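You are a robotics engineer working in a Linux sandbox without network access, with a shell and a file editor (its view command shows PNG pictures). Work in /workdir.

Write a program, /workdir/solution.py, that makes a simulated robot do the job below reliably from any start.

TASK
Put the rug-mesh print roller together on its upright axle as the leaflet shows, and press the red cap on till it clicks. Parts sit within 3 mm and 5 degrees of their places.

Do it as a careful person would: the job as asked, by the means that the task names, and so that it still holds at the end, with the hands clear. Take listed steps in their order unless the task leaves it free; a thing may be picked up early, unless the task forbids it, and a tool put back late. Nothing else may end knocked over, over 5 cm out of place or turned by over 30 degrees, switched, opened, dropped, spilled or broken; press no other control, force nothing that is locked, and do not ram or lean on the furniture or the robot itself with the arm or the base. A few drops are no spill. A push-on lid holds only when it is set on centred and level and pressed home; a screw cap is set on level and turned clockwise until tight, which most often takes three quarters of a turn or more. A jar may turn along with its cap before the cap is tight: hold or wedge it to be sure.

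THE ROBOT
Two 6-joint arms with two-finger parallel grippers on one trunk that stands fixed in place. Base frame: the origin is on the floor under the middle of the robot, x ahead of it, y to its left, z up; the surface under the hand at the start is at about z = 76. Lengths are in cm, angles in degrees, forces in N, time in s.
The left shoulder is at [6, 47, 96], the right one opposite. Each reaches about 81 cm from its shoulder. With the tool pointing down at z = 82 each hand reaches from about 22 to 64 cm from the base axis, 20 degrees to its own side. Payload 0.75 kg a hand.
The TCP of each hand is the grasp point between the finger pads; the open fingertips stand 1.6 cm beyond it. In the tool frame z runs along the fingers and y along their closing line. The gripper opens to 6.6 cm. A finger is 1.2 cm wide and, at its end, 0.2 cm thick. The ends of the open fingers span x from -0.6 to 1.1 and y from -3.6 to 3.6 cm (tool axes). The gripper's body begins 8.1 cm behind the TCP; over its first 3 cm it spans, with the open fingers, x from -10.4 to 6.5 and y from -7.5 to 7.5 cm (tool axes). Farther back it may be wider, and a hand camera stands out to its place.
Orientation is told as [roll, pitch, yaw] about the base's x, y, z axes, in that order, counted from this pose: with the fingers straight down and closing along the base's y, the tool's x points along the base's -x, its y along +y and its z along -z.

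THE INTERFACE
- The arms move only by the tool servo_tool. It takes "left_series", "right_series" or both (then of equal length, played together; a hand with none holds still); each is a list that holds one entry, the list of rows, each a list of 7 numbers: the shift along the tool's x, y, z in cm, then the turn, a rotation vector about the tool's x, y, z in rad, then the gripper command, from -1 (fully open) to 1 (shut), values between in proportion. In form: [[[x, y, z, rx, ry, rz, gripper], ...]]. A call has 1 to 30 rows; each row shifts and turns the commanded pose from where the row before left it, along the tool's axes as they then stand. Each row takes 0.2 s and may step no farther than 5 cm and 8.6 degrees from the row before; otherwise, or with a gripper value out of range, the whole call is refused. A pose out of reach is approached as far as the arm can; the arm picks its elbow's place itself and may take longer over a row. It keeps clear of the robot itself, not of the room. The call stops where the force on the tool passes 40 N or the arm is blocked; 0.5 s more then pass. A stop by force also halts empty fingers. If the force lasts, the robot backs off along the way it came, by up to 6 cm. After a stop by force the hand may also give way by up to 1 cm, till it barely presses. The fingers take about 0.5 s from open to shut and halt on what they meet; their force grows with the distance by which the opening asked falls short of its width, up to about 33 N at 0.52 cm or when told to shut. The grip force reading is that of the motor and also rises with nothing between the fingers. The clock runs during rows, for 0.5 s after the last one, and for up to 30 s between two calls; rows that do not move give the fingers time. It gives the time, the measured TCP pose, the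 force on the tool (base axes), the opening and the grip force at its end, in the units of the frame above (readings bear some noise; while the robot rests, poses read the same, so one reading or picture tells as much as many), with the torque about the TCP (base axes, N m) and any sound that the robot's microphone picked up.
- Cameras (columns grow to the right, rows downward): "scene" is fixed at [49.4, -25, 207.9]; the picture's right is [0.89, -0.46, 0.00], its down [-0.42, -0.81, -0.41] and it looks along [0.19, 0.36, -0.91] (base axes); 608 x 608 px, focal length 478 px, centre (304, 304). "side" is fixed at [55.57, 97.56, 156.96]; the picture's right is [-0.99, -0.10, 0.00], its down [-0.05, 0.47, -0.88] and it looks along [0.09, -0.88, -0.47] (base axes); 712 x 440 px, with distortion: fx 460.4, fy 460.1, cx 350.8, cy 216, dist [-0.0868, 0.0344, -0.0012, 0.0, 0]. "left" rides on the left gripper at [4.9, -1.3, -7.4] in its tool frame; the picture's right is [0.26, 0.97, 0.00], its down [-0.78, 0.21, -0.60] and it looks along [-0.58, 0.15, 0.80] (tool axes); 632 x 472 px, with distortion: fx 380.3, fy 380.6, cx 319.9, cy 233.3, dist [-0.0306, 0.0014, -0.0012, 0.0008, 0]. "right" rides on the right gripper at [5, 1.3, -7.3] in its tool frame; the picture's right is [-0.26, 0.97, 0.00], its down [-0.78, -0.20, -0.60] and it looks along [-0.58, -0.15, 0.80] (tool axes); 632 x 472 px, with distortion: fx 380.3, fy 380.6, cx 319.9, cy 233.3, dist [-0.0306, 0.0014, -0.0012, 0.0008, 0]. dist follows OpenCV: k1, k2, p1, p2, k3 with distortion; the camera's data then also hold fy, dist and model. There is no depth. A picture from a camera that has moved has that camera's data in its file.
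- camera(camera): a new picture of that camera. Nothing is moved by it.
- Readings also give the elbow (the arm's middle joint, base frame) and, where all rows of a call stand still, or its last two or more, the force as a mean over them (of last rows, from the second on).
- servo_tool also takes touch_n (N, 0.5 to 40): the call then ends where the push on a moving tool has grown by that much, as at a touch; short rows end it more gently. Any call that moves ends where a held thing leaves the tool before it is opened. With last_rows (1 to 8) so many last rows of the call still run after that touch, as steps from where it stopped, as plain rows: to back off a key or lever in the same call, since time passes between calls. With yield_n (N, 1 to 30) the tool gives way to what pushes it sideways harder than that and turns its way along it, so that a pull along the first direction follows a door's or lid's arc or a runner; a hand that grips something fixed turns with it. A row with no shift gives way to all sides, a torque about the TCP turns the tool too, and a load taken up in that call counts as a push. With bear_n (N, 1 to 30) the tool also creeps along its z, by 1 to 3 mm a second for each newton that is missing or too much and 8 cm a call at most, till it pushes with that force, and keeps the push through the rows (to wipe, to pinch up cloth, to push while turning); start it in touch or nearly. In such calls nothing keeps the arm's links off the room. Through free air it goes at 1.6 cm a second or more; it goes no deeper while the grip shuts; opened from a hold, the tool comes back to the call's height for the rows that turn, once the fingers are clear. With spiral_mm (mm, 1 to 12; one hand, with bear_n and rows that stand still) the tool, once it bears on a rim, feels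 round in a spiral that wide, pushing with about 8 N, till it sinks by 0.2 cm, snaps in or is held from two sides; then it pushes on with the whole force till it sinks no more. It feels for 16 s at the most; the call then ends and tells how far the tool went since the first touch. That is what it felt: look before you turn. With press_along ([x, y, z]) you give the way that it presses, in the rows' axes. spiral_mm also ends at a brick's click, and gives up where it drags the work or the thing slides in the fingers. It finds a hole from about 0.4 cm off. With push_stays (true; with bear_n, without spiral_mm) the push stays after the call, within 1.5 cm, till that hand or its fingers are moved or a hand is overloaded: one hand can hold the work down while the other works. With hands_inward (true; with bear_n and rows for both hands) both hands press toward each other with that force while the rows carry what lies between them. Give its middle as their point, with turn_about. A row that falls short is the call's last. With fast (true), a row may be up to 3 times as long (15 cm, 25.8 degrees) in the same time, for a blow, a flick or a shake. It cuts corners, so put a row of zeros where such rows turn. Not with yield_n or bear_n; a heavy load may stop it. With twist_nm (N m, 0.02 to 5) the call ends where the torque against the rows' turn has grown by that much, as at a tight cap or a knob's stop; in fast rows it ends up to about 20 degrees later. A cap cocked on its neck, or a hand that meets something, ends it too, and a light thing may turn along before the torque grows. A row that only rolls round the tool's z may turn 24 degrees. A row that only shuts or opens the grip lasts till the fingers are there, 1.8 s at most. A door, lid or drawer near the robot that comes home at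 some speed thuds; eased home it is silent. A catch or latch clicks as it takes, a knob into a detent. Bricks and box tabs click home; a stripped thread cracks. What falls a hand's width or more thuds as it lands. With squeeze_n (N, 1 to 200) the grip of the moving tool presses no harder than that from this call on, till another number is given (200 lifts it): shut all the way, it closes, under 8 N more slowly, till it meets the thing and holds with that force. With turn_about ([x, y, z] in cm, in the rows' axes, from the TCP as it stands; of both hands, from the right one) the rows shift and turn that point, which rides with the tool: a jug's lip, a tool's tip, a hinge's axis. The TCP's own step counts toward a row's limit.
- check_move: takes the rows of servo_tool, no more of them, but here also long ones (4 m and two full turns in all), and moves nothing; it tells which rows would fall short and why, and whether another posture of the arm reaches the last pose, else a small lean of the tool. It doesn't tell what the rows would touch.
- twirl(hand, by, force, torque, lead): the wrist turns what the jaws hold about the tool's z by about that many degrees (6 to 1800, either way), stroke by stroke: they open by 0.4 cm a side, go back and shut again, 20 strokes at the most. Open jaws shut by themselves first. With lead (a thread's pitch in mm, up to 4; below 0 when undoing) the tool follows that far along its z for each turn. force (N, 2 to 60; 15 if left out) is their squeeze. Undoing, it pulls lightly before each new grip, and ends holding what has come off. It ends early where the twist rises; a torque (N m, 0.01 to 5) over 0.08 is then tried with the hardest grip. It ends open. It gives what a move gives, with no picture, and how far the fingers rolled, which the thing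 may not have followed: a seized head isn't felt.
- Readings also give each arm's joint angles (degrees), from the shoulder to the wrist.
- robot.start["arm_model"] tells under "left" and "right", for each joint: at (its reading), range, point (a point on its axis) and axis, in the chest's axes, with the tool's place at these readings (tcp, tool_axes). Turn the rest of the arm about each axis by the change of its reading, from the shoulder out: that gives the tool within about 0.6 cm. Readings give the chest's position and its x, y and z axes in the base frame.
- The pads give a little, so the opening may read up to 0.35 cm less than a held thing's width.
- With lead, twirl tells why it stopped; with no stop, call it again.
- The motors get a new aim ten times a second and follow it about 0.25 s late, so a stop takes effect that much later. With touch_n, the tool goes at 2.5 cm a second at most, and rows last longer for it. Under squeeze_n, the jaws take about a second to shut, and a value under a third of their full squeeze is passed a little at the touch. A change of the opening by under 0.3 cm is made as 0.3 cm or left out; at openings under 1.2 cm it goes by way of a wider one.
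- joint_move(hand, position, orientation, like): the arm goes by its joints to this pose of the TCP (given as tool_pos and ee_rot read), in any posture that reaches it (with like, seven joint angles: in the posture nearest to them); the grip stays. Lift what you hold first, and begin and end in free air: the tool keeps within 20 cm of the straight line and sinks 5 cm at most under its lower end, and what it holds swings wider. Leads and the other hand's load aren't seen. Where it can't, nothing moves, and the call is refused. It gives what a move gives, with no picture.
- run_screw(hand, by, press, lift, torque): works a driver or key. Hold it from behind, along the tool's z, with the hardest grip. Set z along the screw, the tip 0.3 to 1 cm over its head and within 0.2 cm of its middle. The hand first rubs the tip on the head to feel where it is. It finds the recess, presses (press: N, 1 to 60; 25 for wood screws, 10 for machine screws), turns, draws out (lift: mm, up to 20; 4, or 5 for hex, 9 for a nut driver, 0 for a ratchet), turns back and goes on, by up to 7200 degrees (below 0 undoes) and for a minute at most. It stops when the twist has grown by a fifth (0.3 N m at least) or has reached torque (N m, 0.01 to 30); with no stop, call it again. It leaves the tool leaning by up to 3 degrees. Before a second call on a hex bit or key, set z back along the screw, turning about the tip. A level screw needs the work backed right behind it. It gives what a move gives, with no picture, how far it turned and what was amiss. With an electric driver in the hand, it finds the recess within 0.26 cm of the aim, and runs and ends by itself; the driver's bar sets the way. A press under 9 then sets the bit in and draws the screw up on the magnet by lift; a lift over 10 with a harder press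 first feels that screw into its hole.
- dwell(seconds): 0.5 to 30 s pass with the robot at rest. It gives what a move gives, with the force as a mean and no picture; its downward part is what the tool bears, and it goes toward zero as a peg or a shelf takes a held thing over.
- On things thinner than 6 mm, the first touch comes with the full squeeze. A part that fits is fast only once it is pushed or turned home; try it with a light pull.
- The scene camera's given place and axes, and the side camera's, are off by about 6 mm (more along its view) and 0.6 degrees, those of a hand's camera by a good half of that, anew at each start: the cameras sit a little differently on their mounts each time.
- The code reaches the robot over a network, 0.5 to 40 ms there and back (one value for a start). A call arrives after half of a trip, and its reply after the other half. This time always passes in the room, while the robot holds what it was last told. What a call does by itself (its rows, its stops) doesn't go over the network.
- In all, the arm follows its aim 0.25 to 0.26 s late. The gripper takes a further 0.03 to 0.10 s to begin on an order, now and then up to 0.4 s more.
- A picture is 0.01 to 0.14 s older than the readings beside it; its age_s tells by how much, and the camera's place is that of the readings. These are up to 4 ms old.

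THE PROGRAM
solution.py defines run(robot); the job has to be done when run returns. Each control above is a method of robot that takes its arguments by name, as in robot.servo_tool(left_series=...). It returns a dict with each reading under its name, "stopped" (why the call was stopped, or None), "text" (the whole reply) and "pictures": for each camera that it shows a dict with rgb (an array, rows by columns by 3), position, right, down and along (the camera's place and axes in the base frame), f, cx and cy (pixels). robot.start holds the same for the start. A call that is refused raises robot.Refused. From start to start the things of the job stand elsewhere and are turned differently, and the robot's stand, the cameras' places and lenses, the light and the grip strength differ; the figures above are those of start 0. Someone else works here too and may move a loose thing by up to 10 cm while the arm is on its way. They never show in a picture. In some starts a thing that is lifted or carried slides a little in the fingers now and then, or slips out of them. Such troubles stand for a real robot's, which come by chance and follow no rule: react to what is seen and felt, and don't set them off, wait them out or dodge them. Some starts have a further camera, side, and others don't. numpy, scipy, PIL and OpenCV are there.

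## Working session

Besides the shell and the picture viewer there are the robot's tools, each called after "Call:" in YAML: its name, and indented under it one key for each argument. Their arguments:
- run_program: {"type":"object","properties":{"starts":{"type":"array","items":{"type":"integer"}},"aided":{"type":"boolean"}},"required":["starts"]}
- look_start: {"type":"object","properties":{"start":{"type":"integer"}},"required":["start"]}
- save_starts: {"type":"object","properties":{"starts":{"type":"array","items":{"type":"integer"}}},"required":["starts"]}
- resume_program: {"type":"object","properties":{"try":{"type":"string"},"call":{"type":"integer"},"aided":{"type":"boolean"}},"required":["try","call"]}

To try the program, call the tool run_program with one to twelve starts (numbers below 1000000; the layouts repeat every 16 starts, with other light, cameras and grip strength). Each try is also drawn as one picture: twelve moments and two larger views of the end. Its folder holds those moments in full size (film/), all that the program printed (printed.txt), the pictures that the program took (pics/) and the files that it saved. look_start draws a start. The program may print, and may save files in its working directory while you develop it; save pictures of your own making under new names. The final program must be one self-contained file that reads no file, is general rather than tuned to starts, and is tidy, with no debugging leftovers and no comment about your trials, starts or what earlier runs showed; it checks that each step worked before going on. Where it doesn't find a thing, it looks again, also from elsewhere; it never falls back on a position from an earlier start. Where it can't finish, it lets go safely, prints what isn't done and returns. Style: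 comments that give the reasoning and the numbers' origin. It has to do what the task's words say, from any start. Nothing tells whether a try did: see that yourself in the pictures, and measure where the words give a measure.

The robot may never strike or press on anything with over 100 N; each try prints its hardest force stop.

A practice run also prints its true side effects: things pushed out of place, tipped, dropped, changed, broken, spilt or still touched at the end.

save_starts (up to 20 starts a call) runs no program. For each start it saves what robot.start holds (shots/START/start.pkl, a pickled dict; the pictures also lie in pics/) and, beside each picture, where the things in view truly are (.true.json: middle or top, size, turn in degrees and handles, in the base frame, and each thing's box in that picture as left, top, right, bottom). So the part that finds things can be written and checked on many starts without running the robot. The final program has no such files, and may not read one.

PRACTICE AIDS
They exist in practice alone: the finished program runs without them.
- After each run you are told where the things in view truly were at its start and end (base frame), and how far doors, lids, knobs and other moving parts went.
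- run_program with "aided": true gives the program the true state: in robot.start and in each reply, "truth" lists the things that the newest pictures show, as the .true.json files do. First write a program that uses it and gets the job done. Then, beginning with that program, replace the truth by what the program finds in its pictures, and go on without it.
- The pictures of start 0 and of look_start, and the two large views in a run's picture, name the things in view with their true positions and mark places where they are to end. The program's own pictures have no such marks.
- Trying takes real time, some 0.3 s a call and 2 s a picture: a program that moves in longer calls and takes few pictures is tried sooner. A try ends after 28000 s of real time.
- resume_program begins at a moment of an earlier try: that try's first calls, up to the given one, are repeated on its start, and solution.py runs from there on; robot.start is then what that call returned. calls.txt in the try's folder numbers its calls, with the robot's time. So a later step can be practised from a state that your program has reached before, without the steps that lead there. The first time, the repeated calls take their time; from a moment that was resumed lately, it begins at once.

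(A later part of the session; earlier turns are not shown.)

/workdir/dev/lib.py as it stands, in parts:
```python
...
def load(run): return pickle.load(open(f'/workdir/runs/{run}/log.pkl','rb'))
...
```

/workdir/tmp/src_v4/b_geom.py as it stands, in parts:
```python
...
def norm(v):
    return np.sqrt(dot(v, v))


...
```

```bash
cd /workdir; for r in 212 213; do grep -v "hold\|sight\| cal " runs/014_start$r/notes.txt | cut -c1-260; echo; done
```

```text
  5 board [42.25 -3.78 76.00] 0.94
 54 stock (cap [-7.91 0.87 1.62] [-0.00 0.02 1.00] 0.95) (disc [8.92 11.89 1.31] [0.01 0.00 1.00] 0.92) (core [10.76 -3.66 3.01] [-0.00 0.01 1.00] 0.84) (disc [-10.68 8.93 0.86] [-0.25 0.01 0.97] 0.83) (sleeve [10.86 24.95 2.99] [-0.02 0.03 1.00] 0.69)
 60 inspect right disc [-10.67 8.92 0.91] [-0.24 0.02 0.97] (0.82 0.82 0.82 0.72)
 60 grasp disc right 1.64 5.30 [0.00 0.00 1.00] True
 65 pregrasp [-0.00 0.01 0.03] 0.73
 69 at grip [0.04 -0.04 -0.00] [-0.10 0.00 0.58]
 70 gap 3.82 25.10
 78 hover 0.20 0.00 [-0.65 -0.81] [0.00 0.00 0.00]
 84 mouth [2.45 3.44 11.30] 0.80
 94 poised [0.06 0.07 0.11]
102 sunk [0.02 0.05 1.05] (-4.60 -6.00 1.10)
115 lowered [0.03 -0.02 0.09] (-0.10 0.80 4.60)
124 inspect right disc [2.58 3.45 3.13] [0.00 0.00 1.00] (0.77 0.79 0.79)
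124 seated? disc [0.08 -0.05 0.08] [0.20 0.08]
130 inspect right core [10.78 -3.67 3.04] [-0.01 0.00 1.00] (0.85 0.85 0.85 0.52)
130 grasp core right 0.22 4.80 [0.00 0.00 1.00] True
135 pregrasp [-0.05 -0.04 0.01] 0.69
142 at grip [-0.02 -0.01 -0.15] [-0.05 0.82 0.13]
143 gap 3.25 24.50
146 TROUBLE the right arm: stopped in row 4 (right hand): the held thing left the tool; the commanded pose is now the measured one
152 board [42.25 -3.78 76.00] 0.94
202 stock (cap [-7.90 0.89 1.63] [0.00 0.01 1.00] 0.94) (disc [8.94 11.89 1.28] [0.01 0.01 1.00] 0.93) (core [15.23 -3.46 1.68] [1.00 0.04 0.00] 0.81) (sleeve [10.90 24.99 2.91] [-0.02 0.02 1.00] 0.73)
208 inspect right core [15.21 -3.47 1.68] [1.00 0.04 0.01] (0.80 0.80 0.53)
208 grasp core right 8.40 4.80 [0.00 0.00 1.00] False
215 pregrasp [-0.07 0.01 0.04] 0.72
222 at grip [0.05 0.01 0.08] [0.77 0.46 0.22]
223 gap 3.28 25.10
226 TROUBLE the right arm: stopped in row 4 (right hand): the held thing left the tool; the commanded pose is now the measured one
232 board [42.25 -3.78 76.00] 0.95
282 stock (cap [-7.90 0.89 1.65] [0.00 0.02 1.00] 0.94) (disc [8.93 11.89 1.30] [0.01 0.00 1.00] 0.91) (core [14.43 -2.21 1.69] [0.99 0.13 0.00] 0.81) (sleeve [10.93 25.02 2.94] [-0.03 0.02 1.00] 0.71)
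288 inspect right core [14.39 -2.24 1.72] [0.99 0.13 0.01] (0.77 0.77 0.77)
288 grasp core right 10.45 4.80 [0.00 0.00 1.00] False
295 pregrasp [-0.01 0.02 0.02] 0.73
302 at grip [-0.00 -0.02 -0.00] [0.35 0.45 -0.13]
303 gap 3.25 25.20
308 set down [0.00 -21.00 3.90] [0.00 -0.00 1.00] 2.02
328 inspect right core [0.09 -20.97 3.93] [-0.00 0.00 1.00] (0.89 0.90 0.90)
328 grasp core right 1.09 4.80 [0.00 0.00 1.00] True
334 pregrasp [-0.07 -0.03 0.07] 0.80
341 at grip [0.03 0.01 -0.03] [0.19 0.17 0.43]
342 gap 3.28 24.60
350 hover 0.96 0.00 [0.03 -0.16] [0.00 0.00 0.00]
356 mouth [2.72 3.46 11.27] 0.83
367 poised [-0.00 -0.02 -0.03]
375 sunk [0.03 0.06 0.63] (6.40 8.20 2.00)
388 lowered [-0.04 -0.08 -0.05] (-4.20 -4.10 2.10)
397 inspect right core [2.51 3.52 6.50] [-0.00 0.00 1.00] (0.84 0.84 0.83)
397 seated? core [0.01 0.02 0.05] [-0.14 0.08]
404 inspect left sleeve [10.84 25.00 3.11] [-0.00 -0.00 1.00] (0.77 0.78 0.78)
404 grasp sleeve left 0.95 5.44 [0.00 0.00 1.00] True
409 pregrasp [-0.00 0.03 0.03] 0.80
419 at grip [0.13 -0.04 0.10] [-0.27 0.78 0.67]
420 gap 3.98 15.20
428 hover 1.02 0.00 [0.33 -0.55] [0.00 0.00 0.00]
434 mouth [2.43 3.49 9.50] 0.67
447 poised [0.03 0.00 0.04]
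456 hooked [0.20 -0.13 -0.63] [-0.59 0.80 0.00] (3.30 -4.80 1.40)
462 sunk [-0.17 0.13 1.33] (1.20 1.00 1.90)
474 lowered [0.18 -0.12 0.32] (5.30 -5.50 1.40)
484 inspect left sleeve [2.78 3.35 6.52] [0.02 0.00 1.00] (0.79 0.81 0.81 0.54)
484 seated? sleeve [0.28 -0.15 0.12] [1.16 0.04]
490 inspect left disc [8.91 11.86 1.30] [0.00 -0.00 1.00] (0.88 0.88 0.88)
490 grasp disc left 1.61 5.30 [0.00 0.00 1.00] True
496 pregrasp [-0.00 0.01 0.04] 0.78
500 at grip [0.01 -0.01 -0.02] [0.12 0.36 -0.07]
501 gap 3.82 25.40
509 hover 0.09 0.00 [-0.02 -0.17] [0.00 0.00 0.00]
515 mouth [2.76 3.39 11.29] 0.66
526 poised [-0.03 -0.02 0.02]
534 sunk [-0.12 0.06 0.37] (-9.00 12.90 3.10)
537 hover 0.10 0.00 [-0.06 0.09] [0.00 0.00 0.00]
543 mouth [2.57 3.38 11.27] 0.67
552 poised [0.04 -0.04 0.12]
560 sunk [-0.07 -0.06 0.89] (3.50 -4.80 1.90)
565 lowered [0.05 -0.06 0.06] (0.70 1.10 2.40)
574 inspect left disc [2.52 3.39 9.91] [0.00 -0.00 1.00] (0.78 0.78 0.77)
574 seated? disc [0.02 -0.11 0.06] [0.07 -0.00]
581 inspect right cap [-7.91 0.83 1.58] [-0.00 -0.00 1.00] (0.88 0.88 0.88 0.71 0.67 0.67 0.59 0.59)
581 grasp cap right 0.85 3.10 [0.00 0.00 1.00] True
586 pregrasp [-0.00 -0.00 0.04] 0.79
591 at grip [-0.02 -0.04 -0.06] [-0.07 0.38 0.18]
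592 gap 1.59 25.40
600 hover 0.11 0.00 [-0.04 0.22] [0.00 0.00 0.00]
606 mouth [2.55 3.44 11.28] 0.72
617 poised [0.05 0.01 0.11]
625 sunk [-0.07 0.07 0.77] (2.70 5.90 3.30)
627 press 5 [-0.01 0.05 -0.01] (4.20 5.40 5.50) None
628 press 10 [-0.17 -0.02 -0.12] (-1.40 -0.40 6.70) snap
638 inspect right cap [2.40 3.42 11.09] [-0.00 0.00 1.00] (0.78 0.77 0.77)
638 seated? cap [-0.10 -0.08 0.04] [-0.02 0.00]
641 calls 641 pics 123 real 1458.86 cpu 107.54

  5 board [41.91 4.72 76.00] 0.96
 54 stock (cap [-7.30 -15.92 1.60] [-0.01 -0.01 1.00] 0.93) (core [4.01 8.82 3.89] [-0.00 0.00 1.00] 0.88) (disc [9.39 -1.70 1.15] [0.43 0.00 0.90] 0.86) (sleeve [-5.62 8.18 3.89] [0.00 0.01 1.00] 0.78) (disc [11.04 13.02 0.36] [0.03 0.01 1.00] 0.66)
 61 inspect left disc [9.35 -1.66 1.26] [0.44 -0.01 0.90] (0.82 0.83 0.83)
 61 grasp disc left 4.37 5.30 [0.00 0.00 1.00] True
 66 pregrasp [0.03 -0.04 -0.04] 0.77
 70 at grip [0.05 -0.04 0.05] [-0.05 0.23 0.07]
 71 gap 3.82 23.30
 79 hover 2.07 0.00 [-0.79 0.11] [0.00 0.00 0.00]
 85 mouth [2.50 3.46 11.26] 0.73
 96 poised [0.09 0.01 0.08]
104 sunk [-0.02 0.01 0.82] (-4.60 2.70 3.10)
118 lowered [-0.02 -0.02 -0.01] (-9.20 6.10 3.20)
127 inspect left disc [2.53 3.50 3.10] [0.00 -0.00 1.00] (0.82 0.83 0.81 0.52)
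127 seated? disc [0.03 0.00 0.05] [0.14 -0.08]
133 inspect left core [3.99 8.83 3.92] [-0.00 0.00 1.00] (0.87 0.87 0.87)
133 grasp core left 0.13 4.80 [0.00 0.00 1.00] True
138 pregrasp [-0.01 0.02 0.03] 0.76
145 at grip [-0.04 0.02 -0.06] [0.19 -0.21 0.50]
146 gap 3.25 22.90
154 hover 0.01 0.00 [0.16 0.07] [0.00 0.00 0.00]
160 mouth [2.59 3.48 11.24] 0.73
171 poised [-0.02 0.04 -0.10]
178 sunk [-0.04 0.00 0.71] (-5.50 5.90 -0.80)
192 lowered [-0.00 -0.02 0.05] (-3.80 5.20 2.90)
201 inspect left core [2.45 3.53 6.52] [-0.01 -0.00 1.00] (0.82 0.82 0.83)
201 seated? core [-0.05 0.03 0.07] [-0.30 -0.00]
207 inspect left sleeve [-5.58 8.24 3.82] [0.00 -0.00 1.00] (0.69 0.69 0.69)
207 grasp sleeve left 0.12 5.44 [0.00 0.00 1.00] True
212 pregrasp [-0.04 0.01 0.07] 0.66
220 at grip [-0.00 0.06 -0.01] [0.02 0.12 -0.22]
221 gap 3.99 13.30
229 hover 0.02 0.00 [0.17 -0.28] [0.00 0.00 0.00]
235 mouth [2.40 3.51 9.49] 0.81
248 poised [-0.02 0.07 -0.07]
257 hooked [-0.08 0.07 -0.57] [0.69 -0.73 0.00] (10.60 -11.70 0.70)
263 sunk [0.10 0.04 1.73] (8.60 -7.60 -0.80)
272 lowered [-0.06 -0.00 -0.01] (-7.70 8.90 1.70)
281 inspect left sleeve [2.43 3.48 6.54] [-0.00 -0.00 1.00] (0.74 0.74 0.74)
281 seated? sleeve [-0.07 -0.02 0.14] [-0.19 -0.01]
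287 inspect left disc [10.99 13.04 0.46] [0.02 -0.00 1.00] (0.78 0.79 0.79)
287 grasp disc left 0.86 5.30 [0.00 0.00 1.00] True
292 pregrasp [0.00 -0.01 0.02] 0.69
296 at grip [0.07 -0.06 0.03] [-0.07 0.76 0.19]
297 gap 3.80 22.80
305 hover 0.01 0.00 [1.61 -1.31] [0.00 0.00 0.00]
308 hover 0.00 0.00 [-0.46 0.02] [0.00 0.00 0.00]
314 mouth [2.42 3.48 11.28] 0.75
317 TROUBLE the left arm: stopped in row 2 (left hand): the held thing left the tool; the commanded pose is now the measured one
323 board [41.90 4.72 76.00] 0.98
373 stock (cap [-7.30 -15.92 1.63] [0.00 -0.02 1.00] 0.93) (disc [2.41 3.45 9.85] [-0.04 -0.02 1.00] 0.79)
380 inspect left disc [2.45 3.47 9.83] [-0.04 -0.02 1.00] (0.68 0.71 0.72)
380 seated? disc [-0.05 -0.03 -0.02] [-2.20 -1.07]
386 inspect left cap [-7.23 -15.89 1.63] [0.02 -0.01 1.00] (0.86 0.87 0.87 0.69 0.68 0.59 0.57 0.49)
386 grasp cap left 0.58 3.10 [0.00 0.00 1.00] True
391 pregrasp [0.02 -0.02 0.00] 0.81
396 at grip [0.06 -0.03 0.12] [0.21 0.80 0.14]
397 gap 1.57 23.00
405 hover 0.06 0.00 [-0.67 0.52] [0.00 0.00 0.00]
411 mouth [2.43 3.49 11.28] 0.70
422 poised [-0.02 0.02 -0.03]
430 sunk [0.02 -0.05 0.77] (-6.20 5.40 1.10)
432 press 5 [-0.01 -0.00 -0.05] (2.80 -2.40 2.70) None
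433 press 10 [-0.11 0.10 -0.19] (2.40 -1.20 7.70) snap
443 inspect left cap [2.29 3.49 11.07] [-0.00 -0.00 1.00] (0.79 0.76 0.78)
443 seated? cap [-0.21 -0.01 0.02] [-0.01 -0.00]
446 calls 446 pics 89 real 992.99 cpu 63.48
```

```bash
cd /workdir; cat > dev/lag.py <<'E'
exec(open('/workdir/dev/lib.py').read())
out=[]
for run in sorted(glob.glob('/workdir/runs/01[2-4]*')):
    L=load(os.path.basename(run)); lines=open(run+'/notes.txt').read().splitlines()
    steps=[(n,k) for n,t,k in L['notes'] if t=='step']
    for i,l in enumerate(lines):
        if 'at grip' in l:
            a=int(lines[i-1].split()[0]); b=int(l.split()[0])
            S=[k for n,k in steps if a<n<=b]
            g=S[-1]['goal']; last=[k['missing'] for k in S if norm(k['goal']-g)<1e-6]
            out.append((last[0][2],[round(m[2],2) for m in last],max(-k['missing'][2] for k in S[1:]),os.path.basename(run),b))
out.sort(key=lambda r:r[0])
for r in out[:10]: print(r)
print(sorted(round(r[2],2) for r in out)[-10:])
E
python dev/lag.py; tail -22 runs/014_start223/notes.txt | cut -c1-200
```

```text
(np.float64(-0.6642317843928014), [np.float64(-0.66), np.float64(-0.6), np.float64(-0.59)], np.float64(0.6642317843928014), '014_start223', 74)
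(np.float64(-0.27356055813177726), [np.float64(-0.27), np.float64(-0.11), np.float64(0.01)], np.float64(0.27356055813177726), '014_start223', 229)
(np.float64(-0.2451071634546531), [np.float64(-0.25), np.float64(0.13)], np.float64(0.2451071634546531), '013_start102', 71)
(np.float64(-0.222080089428915), [np.float64(-0.22), np.float64(0.12)], np.float64(0.222080089428915), '014_start213', 396)
(np.float64(-0.20549228144860532), [np.float64(-0.21), np.float64(-0.0)], np.float64(0.20549228144860532), '014_start212', 302)
(np.float64(-0.1929079401902729), [np.float64(-0.19), np.float64(-0.19), np.float64(0.02)], np.float64(0.19290825698558023), '014_start208', 315)
(np.float64(-0.18687884320462622), [np.float64(-0.19)], np.float64(0.18687884320462622), '014_start220', 251)
(np.float64(-0.1630326743124355), [np.float64(-0.16), np.float64(0.06), np.float64(0.08)], np.float64(0.1630326743124355), '013_start104', 72)
(np.float64(-0.15839875954770477), [np.float64(-0.16), np.float64(-0.05)], np.float64(0.15839875954770477), '012_start14', 405)
(np.float64(-0.15807450121541033), [np.float64(-0.16), np.float64(-0.02), np.float64(0.01)], np.float64(0.20654702308710537), '013_start111', 147)
[np.float64(0.2), np.float64(0.21), np.float64(0.21), np.float64(0.22), np.float64(0.22), np.float64(0.25), np.float64(0.27), np.float64(0.3), np.float64(0.42), np.float64(0.66)]
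460 gap 1.59 30.30
465 hold cap [-0.08 0.00 1.20] moved [0.03 0.00 -0.00] 14.33 -0.00 0.57 (0.58) 1.59
468 hold cap [-0.09 0.01 1.20] moved [-0.00 0.00 0.00] 14.34 -0.01 0.68 (0.71) 1.59
468 hover 0.01 0.00 [-0.11 0.20] [0.00 0.00 0.00]
469 sight [0.00 -1.50 0.00 0.00] 1.00
471 hold cap [-0.09 0.01 1.20] moved [-0.00 0.00 0.00] 14.35 -0.01 0.68 (0.69) 1.59
472 sight [0.00 1.50 0.00 0.00] 1.00
474 hold cap [-0.09 0.01 1.20] moved [0.00 0.00 0.00] 14.35 -0.01 0.68 (0.70) 1.59
474 mouth [2.57 3.60 11.26] 0.68
480 hold cap [-0.09 0.01 1.20] moved [-0.00 0.00 0.00] 14.36 -0.01 0.67 (0.68) 1.59
485 poised [0.01 0.08 -0.16]
489 hold cap [-0.10 0.01 1.21] moved [-0.01 0.00 0.01] 14.37 -0.01 0.67 (0.70) 1.59
494 poised [-0.05 0.07 -0.09]
498 hold cap [-0.10 0.01 1.22] moved [-0.00 0.00 0.01] 14.37 -0.01 0.67 (0.70) 1.59
503 poised [-0.00 -0.05 0.07]
511 hold cap [0.03 -0.00 1.04] moved [0.13 -0.02 -0.18] 17.53 0.07 0.48 (0.69) 1.59
511 sunk [0.07 -0.12 0.67] (-2.80 1.90 6.30)
513 press 5 [0.00 0.01 -0.01] (-2.20 2.80 6.20) None
514 press 10 [-0.03 0.05 -0.09] (3.10 -5.00 12.20) snap
525 inspect left cap [2.81 3.55 11.08] [0.00 -0.00 1.00] (0.73 0.75 0.72)
525 seated? cap [0.31 0.05 0.03] [0.01 -0.01]
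528 calls 528 pics 97 real 1172.38 cpu 84.04
```

```bash
cd /workdir; cp -r src tmp/src_v5; cat dev/ed.py; cat src/b_geom.py src/c_view.py
```

```text
def sub(f,a,b):
    f='/workdir/src/'+f; s=open(f).read(); assert s.count(a)==1,(f,s.count(a),a); open(f,'w').write(s.replace(a,b))
def between(f,a,b,new):
    f='/workdir/src/'+f; s=open(f).read(); i=s.index(a); j=s.index(b,i+1) if b else len(s); open(f,'w').write(s[:i]+new+s[j:])


# ---------------------------------------------------------------- geometry

def unit(v):
    v = np.asarray(v, float)
    return v / (norm(v)[..., None] + 1e-12)


def norm(v):
    return np.sqrt(dot(v, v))


def dot(a, b):
    return np.einsum("...i,...i->...", a, b)


def spin(axis, angle):
    """Rotation matrices about coordinate axis 0, 1 or 2, for any shape of angle."""
    angle = np.asarray(angle, float)
    out = np.zeros(angle.shape + (3, 3))
    i, j = (axis + 1) % 3, (axis + 2) % 3
    out[..., axis, axis] = 1
    out[..., i, i] = out[..., j, j] = np.cos(angle)
    out[..., j, i] = np.sin(angle)
    out[..., i, j] = -np.sin(angle)
    return out


def pose(rotation, position):
    """4 x 4 poses; like the helpers below it takes whole arrays of them."""
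    position = np.asarray(position, float)
    out = np.zeros(np.broadcast_shapes(rotation.shape[:-2], position.shape[:-1]) + (4, 4))
    out[..., :3, :3], out[..., :3, 3], out[..., 3, 3] = rotation, position, 1
    return out


def turned(frame, vectors):
    return (frame[..., :3, :3] @ np.asarray(vectors, float)[..., None])[..., 0]


def placed(frame, points):
    return turned(frame, points) + frame[..., :3, 3]


def shifted(frame, by):
    return pose(frame[..., :3, :3], frame[..., :3, 3] + by)


def pinned(frame, point, place):
    """The frame, shifted so that a point given in it comes to a place."""
    return shifted(frame, place - placed(frame, point))


def nudge(six):
    """Pose from a rotation vector (rad) and a shift."""
    return pose(Rotation.from_rotvec(six[:3]).as_matrix(), six[3:])


def turn_between(a, b):
    """Rotation vector, in a's axes, that takes pose a to pose b."""
    return Rotation.from_matrix(a[:3, :3].T @ b[:3, :3]).as_rotvec()


def blend(a, b, share):
    rotation = a[:3, :3] @ Rotation.from_rotvec(share * turn_between(a, b)).as_matrix()
    return pose(rotation, a[:3, 3] + share * (b[:3, 3] - a[:3, 3]))


def along(axis):
    """Rotations whose z is the given axis."""
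    axis = unit(axis)
    return spin(2, np.arctan2(axis[..., 1], axis[..., 0])) @ spin(1, np.arccos(axis[..., 2]))


def attitude(heading, lean):
    """Fingers down, then swung towards the heading by lean, the closing line level."""
    return spin(2, heading) @ spin(1, np.pi - np.asarray(lean))


def ring(count):
    angle = 2 * np.pi * (np.arange(count) + 0.5) / count
    return np.c_[np.cos(angle), np.sin(angle), np.zeros(count)]


def lattice(*ranges):
    return np.stack(np.meshgrid(*ranges, indexing="ij"), -1).reshape(-1, len(ranges))


def forward(joints):
    """Tool pose about the shoulder, and how far the tool sinks per radian of each joint."""
    q = np.moveaxis(joints, -1, 0)
    heading = spin(2, q[0])
    elbow = turned(heading @ spin(1, q[1]), UPPER_ARM)
    forearm = heading @ spin(1, q[1] + q[2])
    wrist = elbow + FOREARM * forearm[..., 2]
    rolled = forearm @ spin(2, q[3])
    rotation = rolled @ spin(1, q[4]) @ spin(2, q[5])
    tcp = wrist + HAND * rotation[..., 2]
    levers = np.zeros_like(joints)
    for k, (axis, point) in enumerate([(heading[..., 1], 0), (heading[..., 1], elbow),
                                       (forearm[..., 2], wrist), (rolled[..., 1], wrist)]):
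        levers[..., k + 1] = -np.cross(axis, tcp - point)[..., 2]
    return pose(rotation, tcp), levers


def inverse(tool):
    """Joint angles for a tool pose about the shoulder, elbow up and wrist bent down."""
    wrist = tool[..., :3, 3] - HAND * tool[..., :3, 2]
    upper, crook = norm(UPPER_ARM), np.arctan2(UPPER_ARM[0], UPPER_ARM[2])
    cosine = (dot(wrist, wrist) - upper ** 2 - FOREARM ** 2) / (2 * upper * FOREARM)
    bend = np.arccos(np.clip(cosine, -1, 1))
    heading = np.arctan2(wrist[..., 1], wrist[..., 0])
    pitch = (np.arctan2(norm(wrist[..., :2]), wrist[..., 2])
             - np.arctan2(FOREARM * np.sin(bend), upper + FOREARM * np.cos(bend)))
    rest = np.swapaxes(spin(2, heading) @ spin(1, pitch + bend), -1, -2) @ tool[..., :3, :3]
    return np.stack([heading, pitch - crook, bend + crook,
                     np.arctan2(rest[..., 1, 2], rest[..., 0, 2]),
                     np.arccos(np.clip(rest[..., 2, 2], -1, 1)),
                     np.arctan2(rest[..., 2, 1], -rest[..., 2, 0])], -1)


# ---------------------------------------------------------------- pictures

# A model's edge, point by point: its direction, the way out of the body, and a weight that
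# is 0 where the edge is hidden. tint tells how red, green and blue change on the way out;
# all zeros stands for a change of any kind.
Edge = namedtuple("Edge", "points tangents outward weight tint")


def edge(points, tangents, outward, tint, weight=1.0):
    full = [np.broadcast_to(a, points.shape) for a in (tangents, outward, tint)]
    return Edge(points, full[0], full[1], np.broadcast_to(weight, points.shape[:-1]), full[2])


def line(a, b, count, outward, tint, weight=1.0):
    a, b = np.asarray(a, float), np.asarray(b, float)
    points = a + np.outer((np.arange(count) + 0.5) / count, b - a)
    return edge(points, unit(b - a), np.asarray(outward, float), tint, weight)


def joined(edges):
    axis = edges[0].weight.ndim - 1
    return Edge(*(np.concatenate(field, axis) for field in zip(*edges)))


def hue(rgb):
    """Log ratios red / green and green / blue; they stay the same in shade and at any exposure."""
    return -np.diff(np.log(rgb + 10), axis=-1)


class View:
    """A picture, freed of lens distortion, with the pose of its camera."""

    def __init__(self, picture, camera):
        self.lens = np.array([[picture["f"], 0, picture["cx"]],
                              [0, picture.get("fy", picture["f"]), picture["cy"]], [0, 0, 1.0]])
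        rgb = np.ascontiguousarray(picture["rgb"]).astype(np.float32)
        rgb = cv2.undistort(rgb, self.lens, np.asarray(picture.get("dist", np.zeros(5)), float))
        self.rgb = cv2.GaussianBlur(rgb, (0, 0), 0.7)
        self.hues = hue(cv2.GaussianBlur(self.rgb, (0, 0), 2.5))
        self.camera = camera
        self.open = np.ones(rgb.shape[:2], np.float32)

    def pixels(self, points, camera=None):
        camera = self.camera if camera is None else camera
        local = (points - camera[..., None, :3, 3]) @ camera[..., :3, :3] @ self.lens.T
        return local[..., :2] / np.maximum(local[..., 2:], 0.05)

    def sample(self, image, pixels):
        """Interpolated values of an image; 0 outside of it."""
        flat = np.clip(pixels, -9, 9999).reshape(-1, 2).astype(np.float32)
        rows = np.resize(flat, (len(flat) // 1000 + 1, 1000, 2))
        values = cv2.remap(image, rows, None, cv2.INTER_LINEAR)
        values = values.reshape(-1, *image.shape[2:])[:len(flat)]
        return values.reshape(pixels.shape[:-1] + image.shape[2:])

    def sees(self, pixels):
        return self.sample(self.open, pixels) > 0.99

    def cover(self, corners, margin, camera=None):
        """Leave out what a convex body hides."""
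        hull = cv2.convexHull(np.clip(self.pixels(corners, camera), -9999, 9999).astype(np.int32))
        cv2.fillConvexPoly(self.open, hull, 0)
        cv2.polylines(self.open, [hull], True, 0, 2 * margin + 1)

    def across(self, model, camera):
        """Where a model edge lies in the picture, and its outward normals there."""
        at = self.pixels(model.points, camera)
        normal = unit(self.pixels(model.points + 0.01 * model.tangents, camera) - at)[..., ::-1] * [1, -1]
        outward = self.pixels(model.points + 0.01 * model.outward, camera) - at
        return at, normal * np.where(dot(normal, outward) < 0, -1, 1)[..., None]

    def match(self, model, reach, camera, masked):
        """Search across each point of a model edge, up to reach pixels, for the real edge."""
        at, normal = self.across(model, camera)
        steps = np.arange(-reach - 1, reach + 1.1, 0.5)
        path = at[:, None] + steps[:, None] * normal[:, None]
        colours = self.sample(self.rgb, path)
        seen = self.sees(path) if masked else colours.max(-1) > 0
        level = colours.mean((1, 2))[:, None, None] + 20
        slope = (colours[:, 2:] - colours[:, :-2]) / level
        strength = np.where(model.tint.any(1)[:, None], dot(slope, model.tint[:, None]), norm(slope))
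        before, middle, after = strength[:, :-2], strength[:, 1:-1], strength[:, 2:]
        peaks = (middle >= before) & (middle > after) & seen[:, :-4] & seen[:, 4:]
        merit = np.sqrt(np.maximum(middle, 0)) * peaks * np.exp(-0.5 * (steps[2:-2] / reach) ** 2)
        best = np.arange(len(at)), merit.argmax(1)
        bend = np.minimum(before + after - 2 * middle, -1e-9)[best]
        offset = steps[2:-2][best[1]] + 0.25 * np.clip((before - after)[best] / bend, -2, 2)
        # Grain makes slopes of some 1.5 % a pixel; from 5 % on an edge is beyond doubt.
        trust = np.clip((middle[best] * peaks[best] - 0.015) / 0.035, 0, 1)
        visible = model.weight * seen[:, len(steps) // 2]
        return Match(at + offset[:, None] * normal, normal, trust * visible, visible)


Match = namedtuple("Match", "pixels normal weight visible")


def misses(scenes, matches):
    return np.concatenate([dot(view.pixels(model.points, camera) - match.pixels, match.normal)
                           for (view, model, camera, _), match in zip(scenes, matches)])


def solve(model, matches, x, mean, spread, scale, noise):
    """Gauss-Newton steps on matched edges; misses beyond scale pixels lose their say."""
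    weight = np.concatenate([match.weight for match in matches]) / noise ** 2
    for _ in range(2):
        miss = misses(model(x), matches)
        slopes = np.array([(misses(model(x + step), matches) - miss) * 1e3
                           for step in np.diag(spread) * 1e-3])
        weighted = slopes * weight / (1 + (miss / scale) ** 2) ** 2
        information = weighted @ slopes.T + np.eye(len(x))
        x = x - spread * np.linalg.solve(information, weighted @ miss + (x - mean) / spread)
    return x, inv(information) * np.outer(spread, spread)


Fit = namedtuple("Fit", "x covariance support seen matches")


def fit(model, x, spread, reaches, mean=None, noise=2.0):
    """Fit parameters x, expected within spread of mean, to the edges in some pictures.

    model(x) lists (view, edge, camera, masked). support tells, for each entry, the share
    of the visible points that found an edge within about a pixel, and seen their number.
    """
    mean = x if mean is None else mean
    for reach in reaches:
        matches = [view.match(outline, reach, camera, masked) for view, outline, camera, masked in model(x)]
        x, covariance = solve(model, matches, x, mean, np.asarray(spread, float), 0.8 * reach, noise)
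    found = [(match.weight * np.exp(-0.5 * (misses([scene], [match]) / 1.2) ** 2)).sum()
             for scene, match in zip(model(x), matches)]
    seen = np.array([match.visible.sum() for match in matches])
    return Fit(x, covariance, np.array(found) / (seen + 1e-6), seen, matches)
```

```bash
cd /workdir; cat src/d_models.py src/e_arm.py
```

```text
# ---------------------------------------------------------------- what the fixed things look like

def flanks(eye, low, high, count, tint):
    """The two lines along which an eye sees the side of a cone end, between rims given as radius and height."""
    low, high = np.array(low), np.array(high)
    r, z = unit((high - low)[::-1] * [1, -1])
    cosine = (r * low[0] + z * (low[1] - eye[..., 2])) / (r * norm(eye[..., :2]) + 1e-9)
    bearing, aside = np.arctan2(eye[..., 1], eye[..., 0]), np.arccos(np.clip(cosine, -1, 1))
    profile = low + np.outer((np.arange(count) + 0.5) / count, high - low)
    return [edge(profile[:, :1] * out + profile[:, 1:] * UP, r * UP - z * out, r * out + z * UP,
                 tint, 1.0 * (abs(cosine) < 1))
            for out in (spin(2, bearing + side * aside)[..., 0] for side in (-1, 1))]


def outline(shape, eye, count=36):
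    """The edges of a turned body that an eye (or many), given in the body's frame, sees."""
    eye = eye[..., None, :]
    radial, edges = ring(count), []
    around = np.cross(UP, radial)
    slopes = unit(np.diff(shape.rims, axis=0)[:, ::-1] * [1, -1])
    faces = [-UP] + [r * radial + z * UP for r, z in slopes] + [UP]
    for (radius, height), below, above in zip(shape.rims, faces, faces[1:]):
        points = radius * radial + height * UP + 0 * eye
        facing = sum(dot(eye - points, face) > 0 for face in (below, above))
        tint = np.where(facing[..., None] == 1, shape.tint, shape.crease)
        edges.append(edge(points, around, below + above, tint, np.choose(facing, [0, 1, shape.crease_weight])))
    for low, high in zip(shape.rims, shape.rims[1:]):
        edges += flanks(eye, low, high, count // 4 if shape.half > 2 else 2, shape.tint)
    for radius, height, tint in shape.holes:
        radial = ring(count if radius > 1 else count // 3)
        points = radius * radial + height * UP + 0 * eye
        steep = unit(eye - points)[..., 2] * np.sign(height) > 0.15
        edges.append(edge(points, np.cross(UP, radial), radial, tint, 1.0 * steep))
    return joined(edges)


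def axle_outline(length, eye):
    """The axle about its tip: its sides over the bare length, its chamfer and its flat end."""
    eye = eye[..., None, :]
    radial, shoulder = ring(12), (AXLE_RADIUS, -CHAMFER)
    return joined(flanks(eye, (AXLE_RADIUS, 0.2 - length), shoulder, int(2.5 * length) + 3, ANY)
                  + flanks(eye, shoulder, (AXLE_RADIUS / 2, 0), 3, ANY)
                  + [edge(AXLE_RADIUS / 2 * radial + 0 * eye, np.cross(UP, radial), radial, ANY)])


def mesh_outline(shape, eye):
    """The sleeve from close by, where its mesh shows: the near end's rim, both sides and seven ribs."""
    radial = ring(36)
    around, end = np.cross(UP, radial), np.sign(eye[2])
    facing = 1.0 * (unit(eye - end * shape.half * UP)[2] * end > 0.15)
    edges = [edge(radius * radial + end * shape.half * UP, around, radial, tint, facing)
             for radius, tint in ((1.925, ANY), (1.77, -DARKER))]
    edges += flanks(eye, (2.05, -2.6), (2.05, 2.6), 16, ANY)
    for k in range(-3, 4):
        # The ribs are threads of 0.19 cm, 0.906 cm apart; the last one's far edge is the sleeve's own.
        middle = 1.98 * radial + 0.906 * k * end * UP
        sight = unit(eye - middle)
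        normal = unit(np.cross(around, sight))
        normal *= np.sign(normal[:, 2:] * end)
        front = 1.0 * (dot(sight, radial) > 0.1)
        for way in (-1, 1):
            last = k == -3 and way == -1
            edges.append(edge(middle + 0.095 * way * normal, around, way * normal,
                              ANY if last else -LESS_TEAL, front * (1 if last else 0.5)))
    return joined(edges)


def seen_in(view, edges_of, frame):
    """A body's outline as a view would show it, in the form that fit() takes."""
    camera = inv(frame) @ view.camera
    return view, edges_of(camera[:3, 3]), camera, True


@lru_cache(maxsize=None)
def board_edge(spacing=0.5):
    corners = BOARD * [[-1, -1, 1], [1, -1, 1], [1, 1, 1], [-1, 1, 1]] - 0.08 * UP
    return joined([line(a, b, int(norm(b - a) / spacing), np.cross(unit(b - a), UP), DARKER)
                   for a, b in zip(corners, np.roll(corners, -1, 0))])


def board_seen_in(view, camera):
    """The board's rim for fit(). Where a side face shows, its two edges are too alike, so it is left out."""
    rim = board_edge()
    return view, rim._replace(weight=1.0 * (dot(camera[:3, 3] - rim.points, rim.outward) < 3)), camera, True


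def finger_point(side, gap, front, outer, back):
    """A point on one of a finger's four long edges, back cm behind its tip, in the tool frame.

    Widths and slopes are measured on the fingers' outlines in the hand cameras.
    """
    x = 0.48 + 0.211 * back if front else -0.48 - 0.345 * back
    y = min(0.25 + 0.414 * back, 2.9) if outer else 0.093 * back
    return np.array([x, side * (gap / 2 + y), TIP - back])


def finger_edge(gap):
    """The three edges of each finger that the hand's camera sees against the room."""
    edges = []
    for side in (-1, 1):
        spans = [((0, 0, 0), (1, 0, 0), 10, [0, -side, 1]), ((1, 1, 0.2), (1, 1, 2.8), 20, [1, 0, 0]),
                 ((0, 0, 0.2), (0, 0, 5.5), 20, [-1, 0, 0])]
        edges += [line(finger_point(side, gap, *a), finger_point(side, gap, *b), count, out, LIGHTER)
                  for a, b, count, out in spans]
    return joined(edges)


def board_contrast(view, frames):
    """For many board poses in the camera's frame, how well each explains the picture."""
    log = np.log(cv2.GaussianBlur(view.rgb, (0, 0), 1.5) + 20)
    light = np.where(view.open > 0, log[..., 1] + log[..., 2], np.nan).astype(np.float32) / 2
    teal = np.clip(log[..., 1] - log[..., 0] + 0.1, 0, 0.3) * view.open
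    rim = board_edge(1.5)
    handle = np.linspace(*HANDLE_ENDS, 12)
    scores = []
    for batch in np.array_split(inv(frames), len(frames) // 2000 + 1):
        inner, outer = (view.sample(light, view.pixels(rim.points + d * rim.outward, batch))
                        for d in (-0.6, 0.6))
        step = np.where((inner > 4) & (outer > 3), np.clip(inner - outer, -0.3, 0.3), 0)
        scores.append(step.sum(1) + view.sample(teal, view.pixels(handle, batch)).sum(1))
    return np.concatenate(scores)


def scene_view(picture):
    axes = np.array([picture["right"], picture["down"], picture["along"]], float).T
    return View(picture, pose(Rotation.from_matrix(axes).as_matrix(), picture["position"]))


def find_board(view):
    """The board's pose in the base frame: the best of all places and turns in the arms' reach."""
    def frames(x):
        return pose(spin(2, x[..., 2]), np.stack([x[..., 0], x[..., 1], 0 * x[..., 0] + TABLE_HEIGHT], -1))

    places = lattice(np.arange(26, 60, 1.0), np.arange(-26, 27, 1.0), np.arange(0, 360, 4) * DEG)
    best = places[board_contrast(view, inv(view.camera) @ frames(places)).argmax()]
    rim = board_edge()
    found = fit(lambda x: [(view, rim, inv(frames(x)) @ view.camera, True)], best, [1, 1, 3 * DEG], [4, 3, 2])
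    return frames(found.x), found.support[0]


# ---------------------------------------------------------------- where an arm truly is

class Arm:
    """Maps an arm's readings to the true poses of its fingers and camera, in the board's frame.

    The readings are some degrees off. That is put down to joint offsets, joints that sag with
    their lever, the shoulder's place and the camera's mount, all fitted to pictures of the board.
    """

    SPREAD = np.r_[[1 * DEG] * 3, [4 * DEG] * 3, [1.5 * DEG / 50] * 6, [0.5 * DEG] * 2, 1.5 * DEG, 2, 2, 0.8,
                   [0.4 * DEG] * 3, [0.4] * 3, [0.1] * 3]

    def __init__(self, name, start):
        self.name = name
        self.side = 1 if name == "left" else -1
        self.shoulder = np.add(start["chest position"], start["arm_model"][name]["point"][1])
        self.board = np.eye(4)
        self.errors = np.zeros(len(self.SPREAD))
        self.board_hue = np.zeros(2)
        self.fingers = None
        look, right = unit([-0.577, 0.153 * self.side, 0.802]), unit([0.256 * self.side, 0.967, 0])
        axes = Rotation.from_matrix(np.c_[right, np.cross(look, right), look]).as_matrix()
        self.nominal_mount = pose(axes, [4.5, -1.3 * self.side, -7.38])

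    def read_pose(self, readings):
        """The tool's pose about the shoulder as the motors tell it."""
        angles = Rotation.from_euler("xyz", readings[self.name + "_ee_rot"], degrees=True)
        return pose(angles.as_matrix() @ spin(1, np.pi), readings[self.name + "_tool_pos"] - self.shoulder)

    def root(self, errors):
        return inv(self.board) @ pose(np.eye(3), self.shoulder) @ nudge(errors[12:18])

    def mount(self, errors=None):
        return self.nominal_mount @ nudge((self.errors if errors is None else errors)[18:24])

    def tool_at(self, joints, errors=None):
        errors = self.errors if errors is None else errors
        true = joints + errors[:6] + errors[6:12] * forward(joints)[1]
        return self.root(errors) @ forward(true)[0] @ pose(np.eye(3), PADS + errors[24:27])

    def joints_for(self, tool):
        true = inverse(inv(self.root(self.errors)) @ tool @ pose(np.eye(3), -PADS - self.errors[24:27]))
        joints = true - self.errors[:6]
        for _ in range(2):
            joints = true - self.errors[:6] - self.errors[6:12] * forward(joints)[1]
        return joints

    def view(self, picture, readings):
        view = View(picture, None)
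        view.joints, view.gap = inverse(self.read_pose(readings)), readings[self.name + "_finger_gap"]
        self.settle(view)
        return view

    def settle(self, view, margin=3):
        """Give a view its pose by the present calibration, and leave out the fingers."""
        view.tool = self.tool_at(view.joints)
        view.camera = view.tool @ self.mount()
        view.board_hue = self.board_hue
        view.open[:] = 1
        for side in (-1, 1):
            corners = [finger_point(side, view.gap, front, outer, back)
                       for front in (0, 1) for outer in (0, 1) for back in (0, 6)]
            view.cover(np.array(corners), margin, self.mount())

    def scenes(self, views, errors):
        cameras = self.tool_at(np.array([view.joints for view in views]), errors) @ self.mount(errors)
        return [board_seen_in(view, camera) for view, camera in zip(views, cameras)]

    def find_fingers(self, views):
        """Fit the mount to the open fingers, which stay dark while the room changes behind them."""
        merged = copy(views[0])
        merged.rgb = np.max([view.rgb for view in views], 0).clip(0, 140)
        fingers, red = finger_edge(OPEN), merged.rgb[..., 0]
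        shifts = lattice(*[np.arange(-1.2, 1.21, 0.1)] * 2, np.arange(-1.5, 1.51, 0.25))
        at, normal = merged.across(fingers, self.nominal_mount @ pose(np.eye(3), shifts))
        contrast = merged.sample(red, at + 4 * normal) - merged.sample(red, at - 4 * normal)
        errors = np.zeros(len(self.SPREAD))
        errors[21:24] = shifts[contrast.sum(1).argmax()]

        def model(x):
            return [(merged, fingers, self.mount(x), False)]

        return model, fit(model, errors, self.SPREAD, [8, 6, 4, 3], 0 * errors)

    def align(self, view, limit):
        """Turn a view's camera, by up to limit degrees, till the board fits: its score and pose."""
        self.settle(view)
        steps = np.arange(-limit, limit + 0.1) * DEG
        turns = lattice(steps, steps, steps[::2])
        tried = view.camera @ pose(Rotation.from_rotvec(turns).as_matrix(), np.zeros(3))
        scores = board_contrast(view, inv(tried)) - norm(turns) / (limit * DEG)
        return scores.max(), tried[scores.argmax()]

    def calibrate(self, views):
        """Fit the errors to pictures of the board; returns the share of its rim that was found."""
        fingers, found = self.find_fingers(views)
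        self.errors, matches, used = found.x, found.matches, []

        def model(x):
            return fingers(x) + self.scenes(used, x)

        # A corner alone fits in many ways, so the pictures that show most of the board lead.
        for view in sorted(views, key=lambda view: -self.align(view, 12)[0]):
            camera = self.align(view, 6 if used else 12)[1]
            found = fit(lambda x: [board_seen_in(view, camera @ nudge(x))], np.zeros(6),
                        [2 * DEG] * 3 + [1.5] * 3, [20, 16, 12, 8, 5, 3])
            if found.support[0] > 0.55:
                used, matches = used + [view], matches + found.matches
                for scale in (60, 20, 8, 3):
                    self.errors, _ = solve(model, matches, self.errors, 0 * self.errors, self.SPREAD, scale, 3.0)
        self.fingers = fingers
        return self.polish(views, [14, 10, 6, 4, 3, 2])

    def polish(self, views, reaches):
        found = fit(lambda x: self.fingers(x) + self.scenes(views, x), self.errors, self.SPREAD,
                    reaches, 0 * self.errors, 3.0)
        self.errors = found.x
        for view in views:
            self.settle(view)
        self.board_hue[:] = np.median(np.vstack([board_hues(view) for view in views] + [BOARD_HUE] * 20), 0)
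        return found
```

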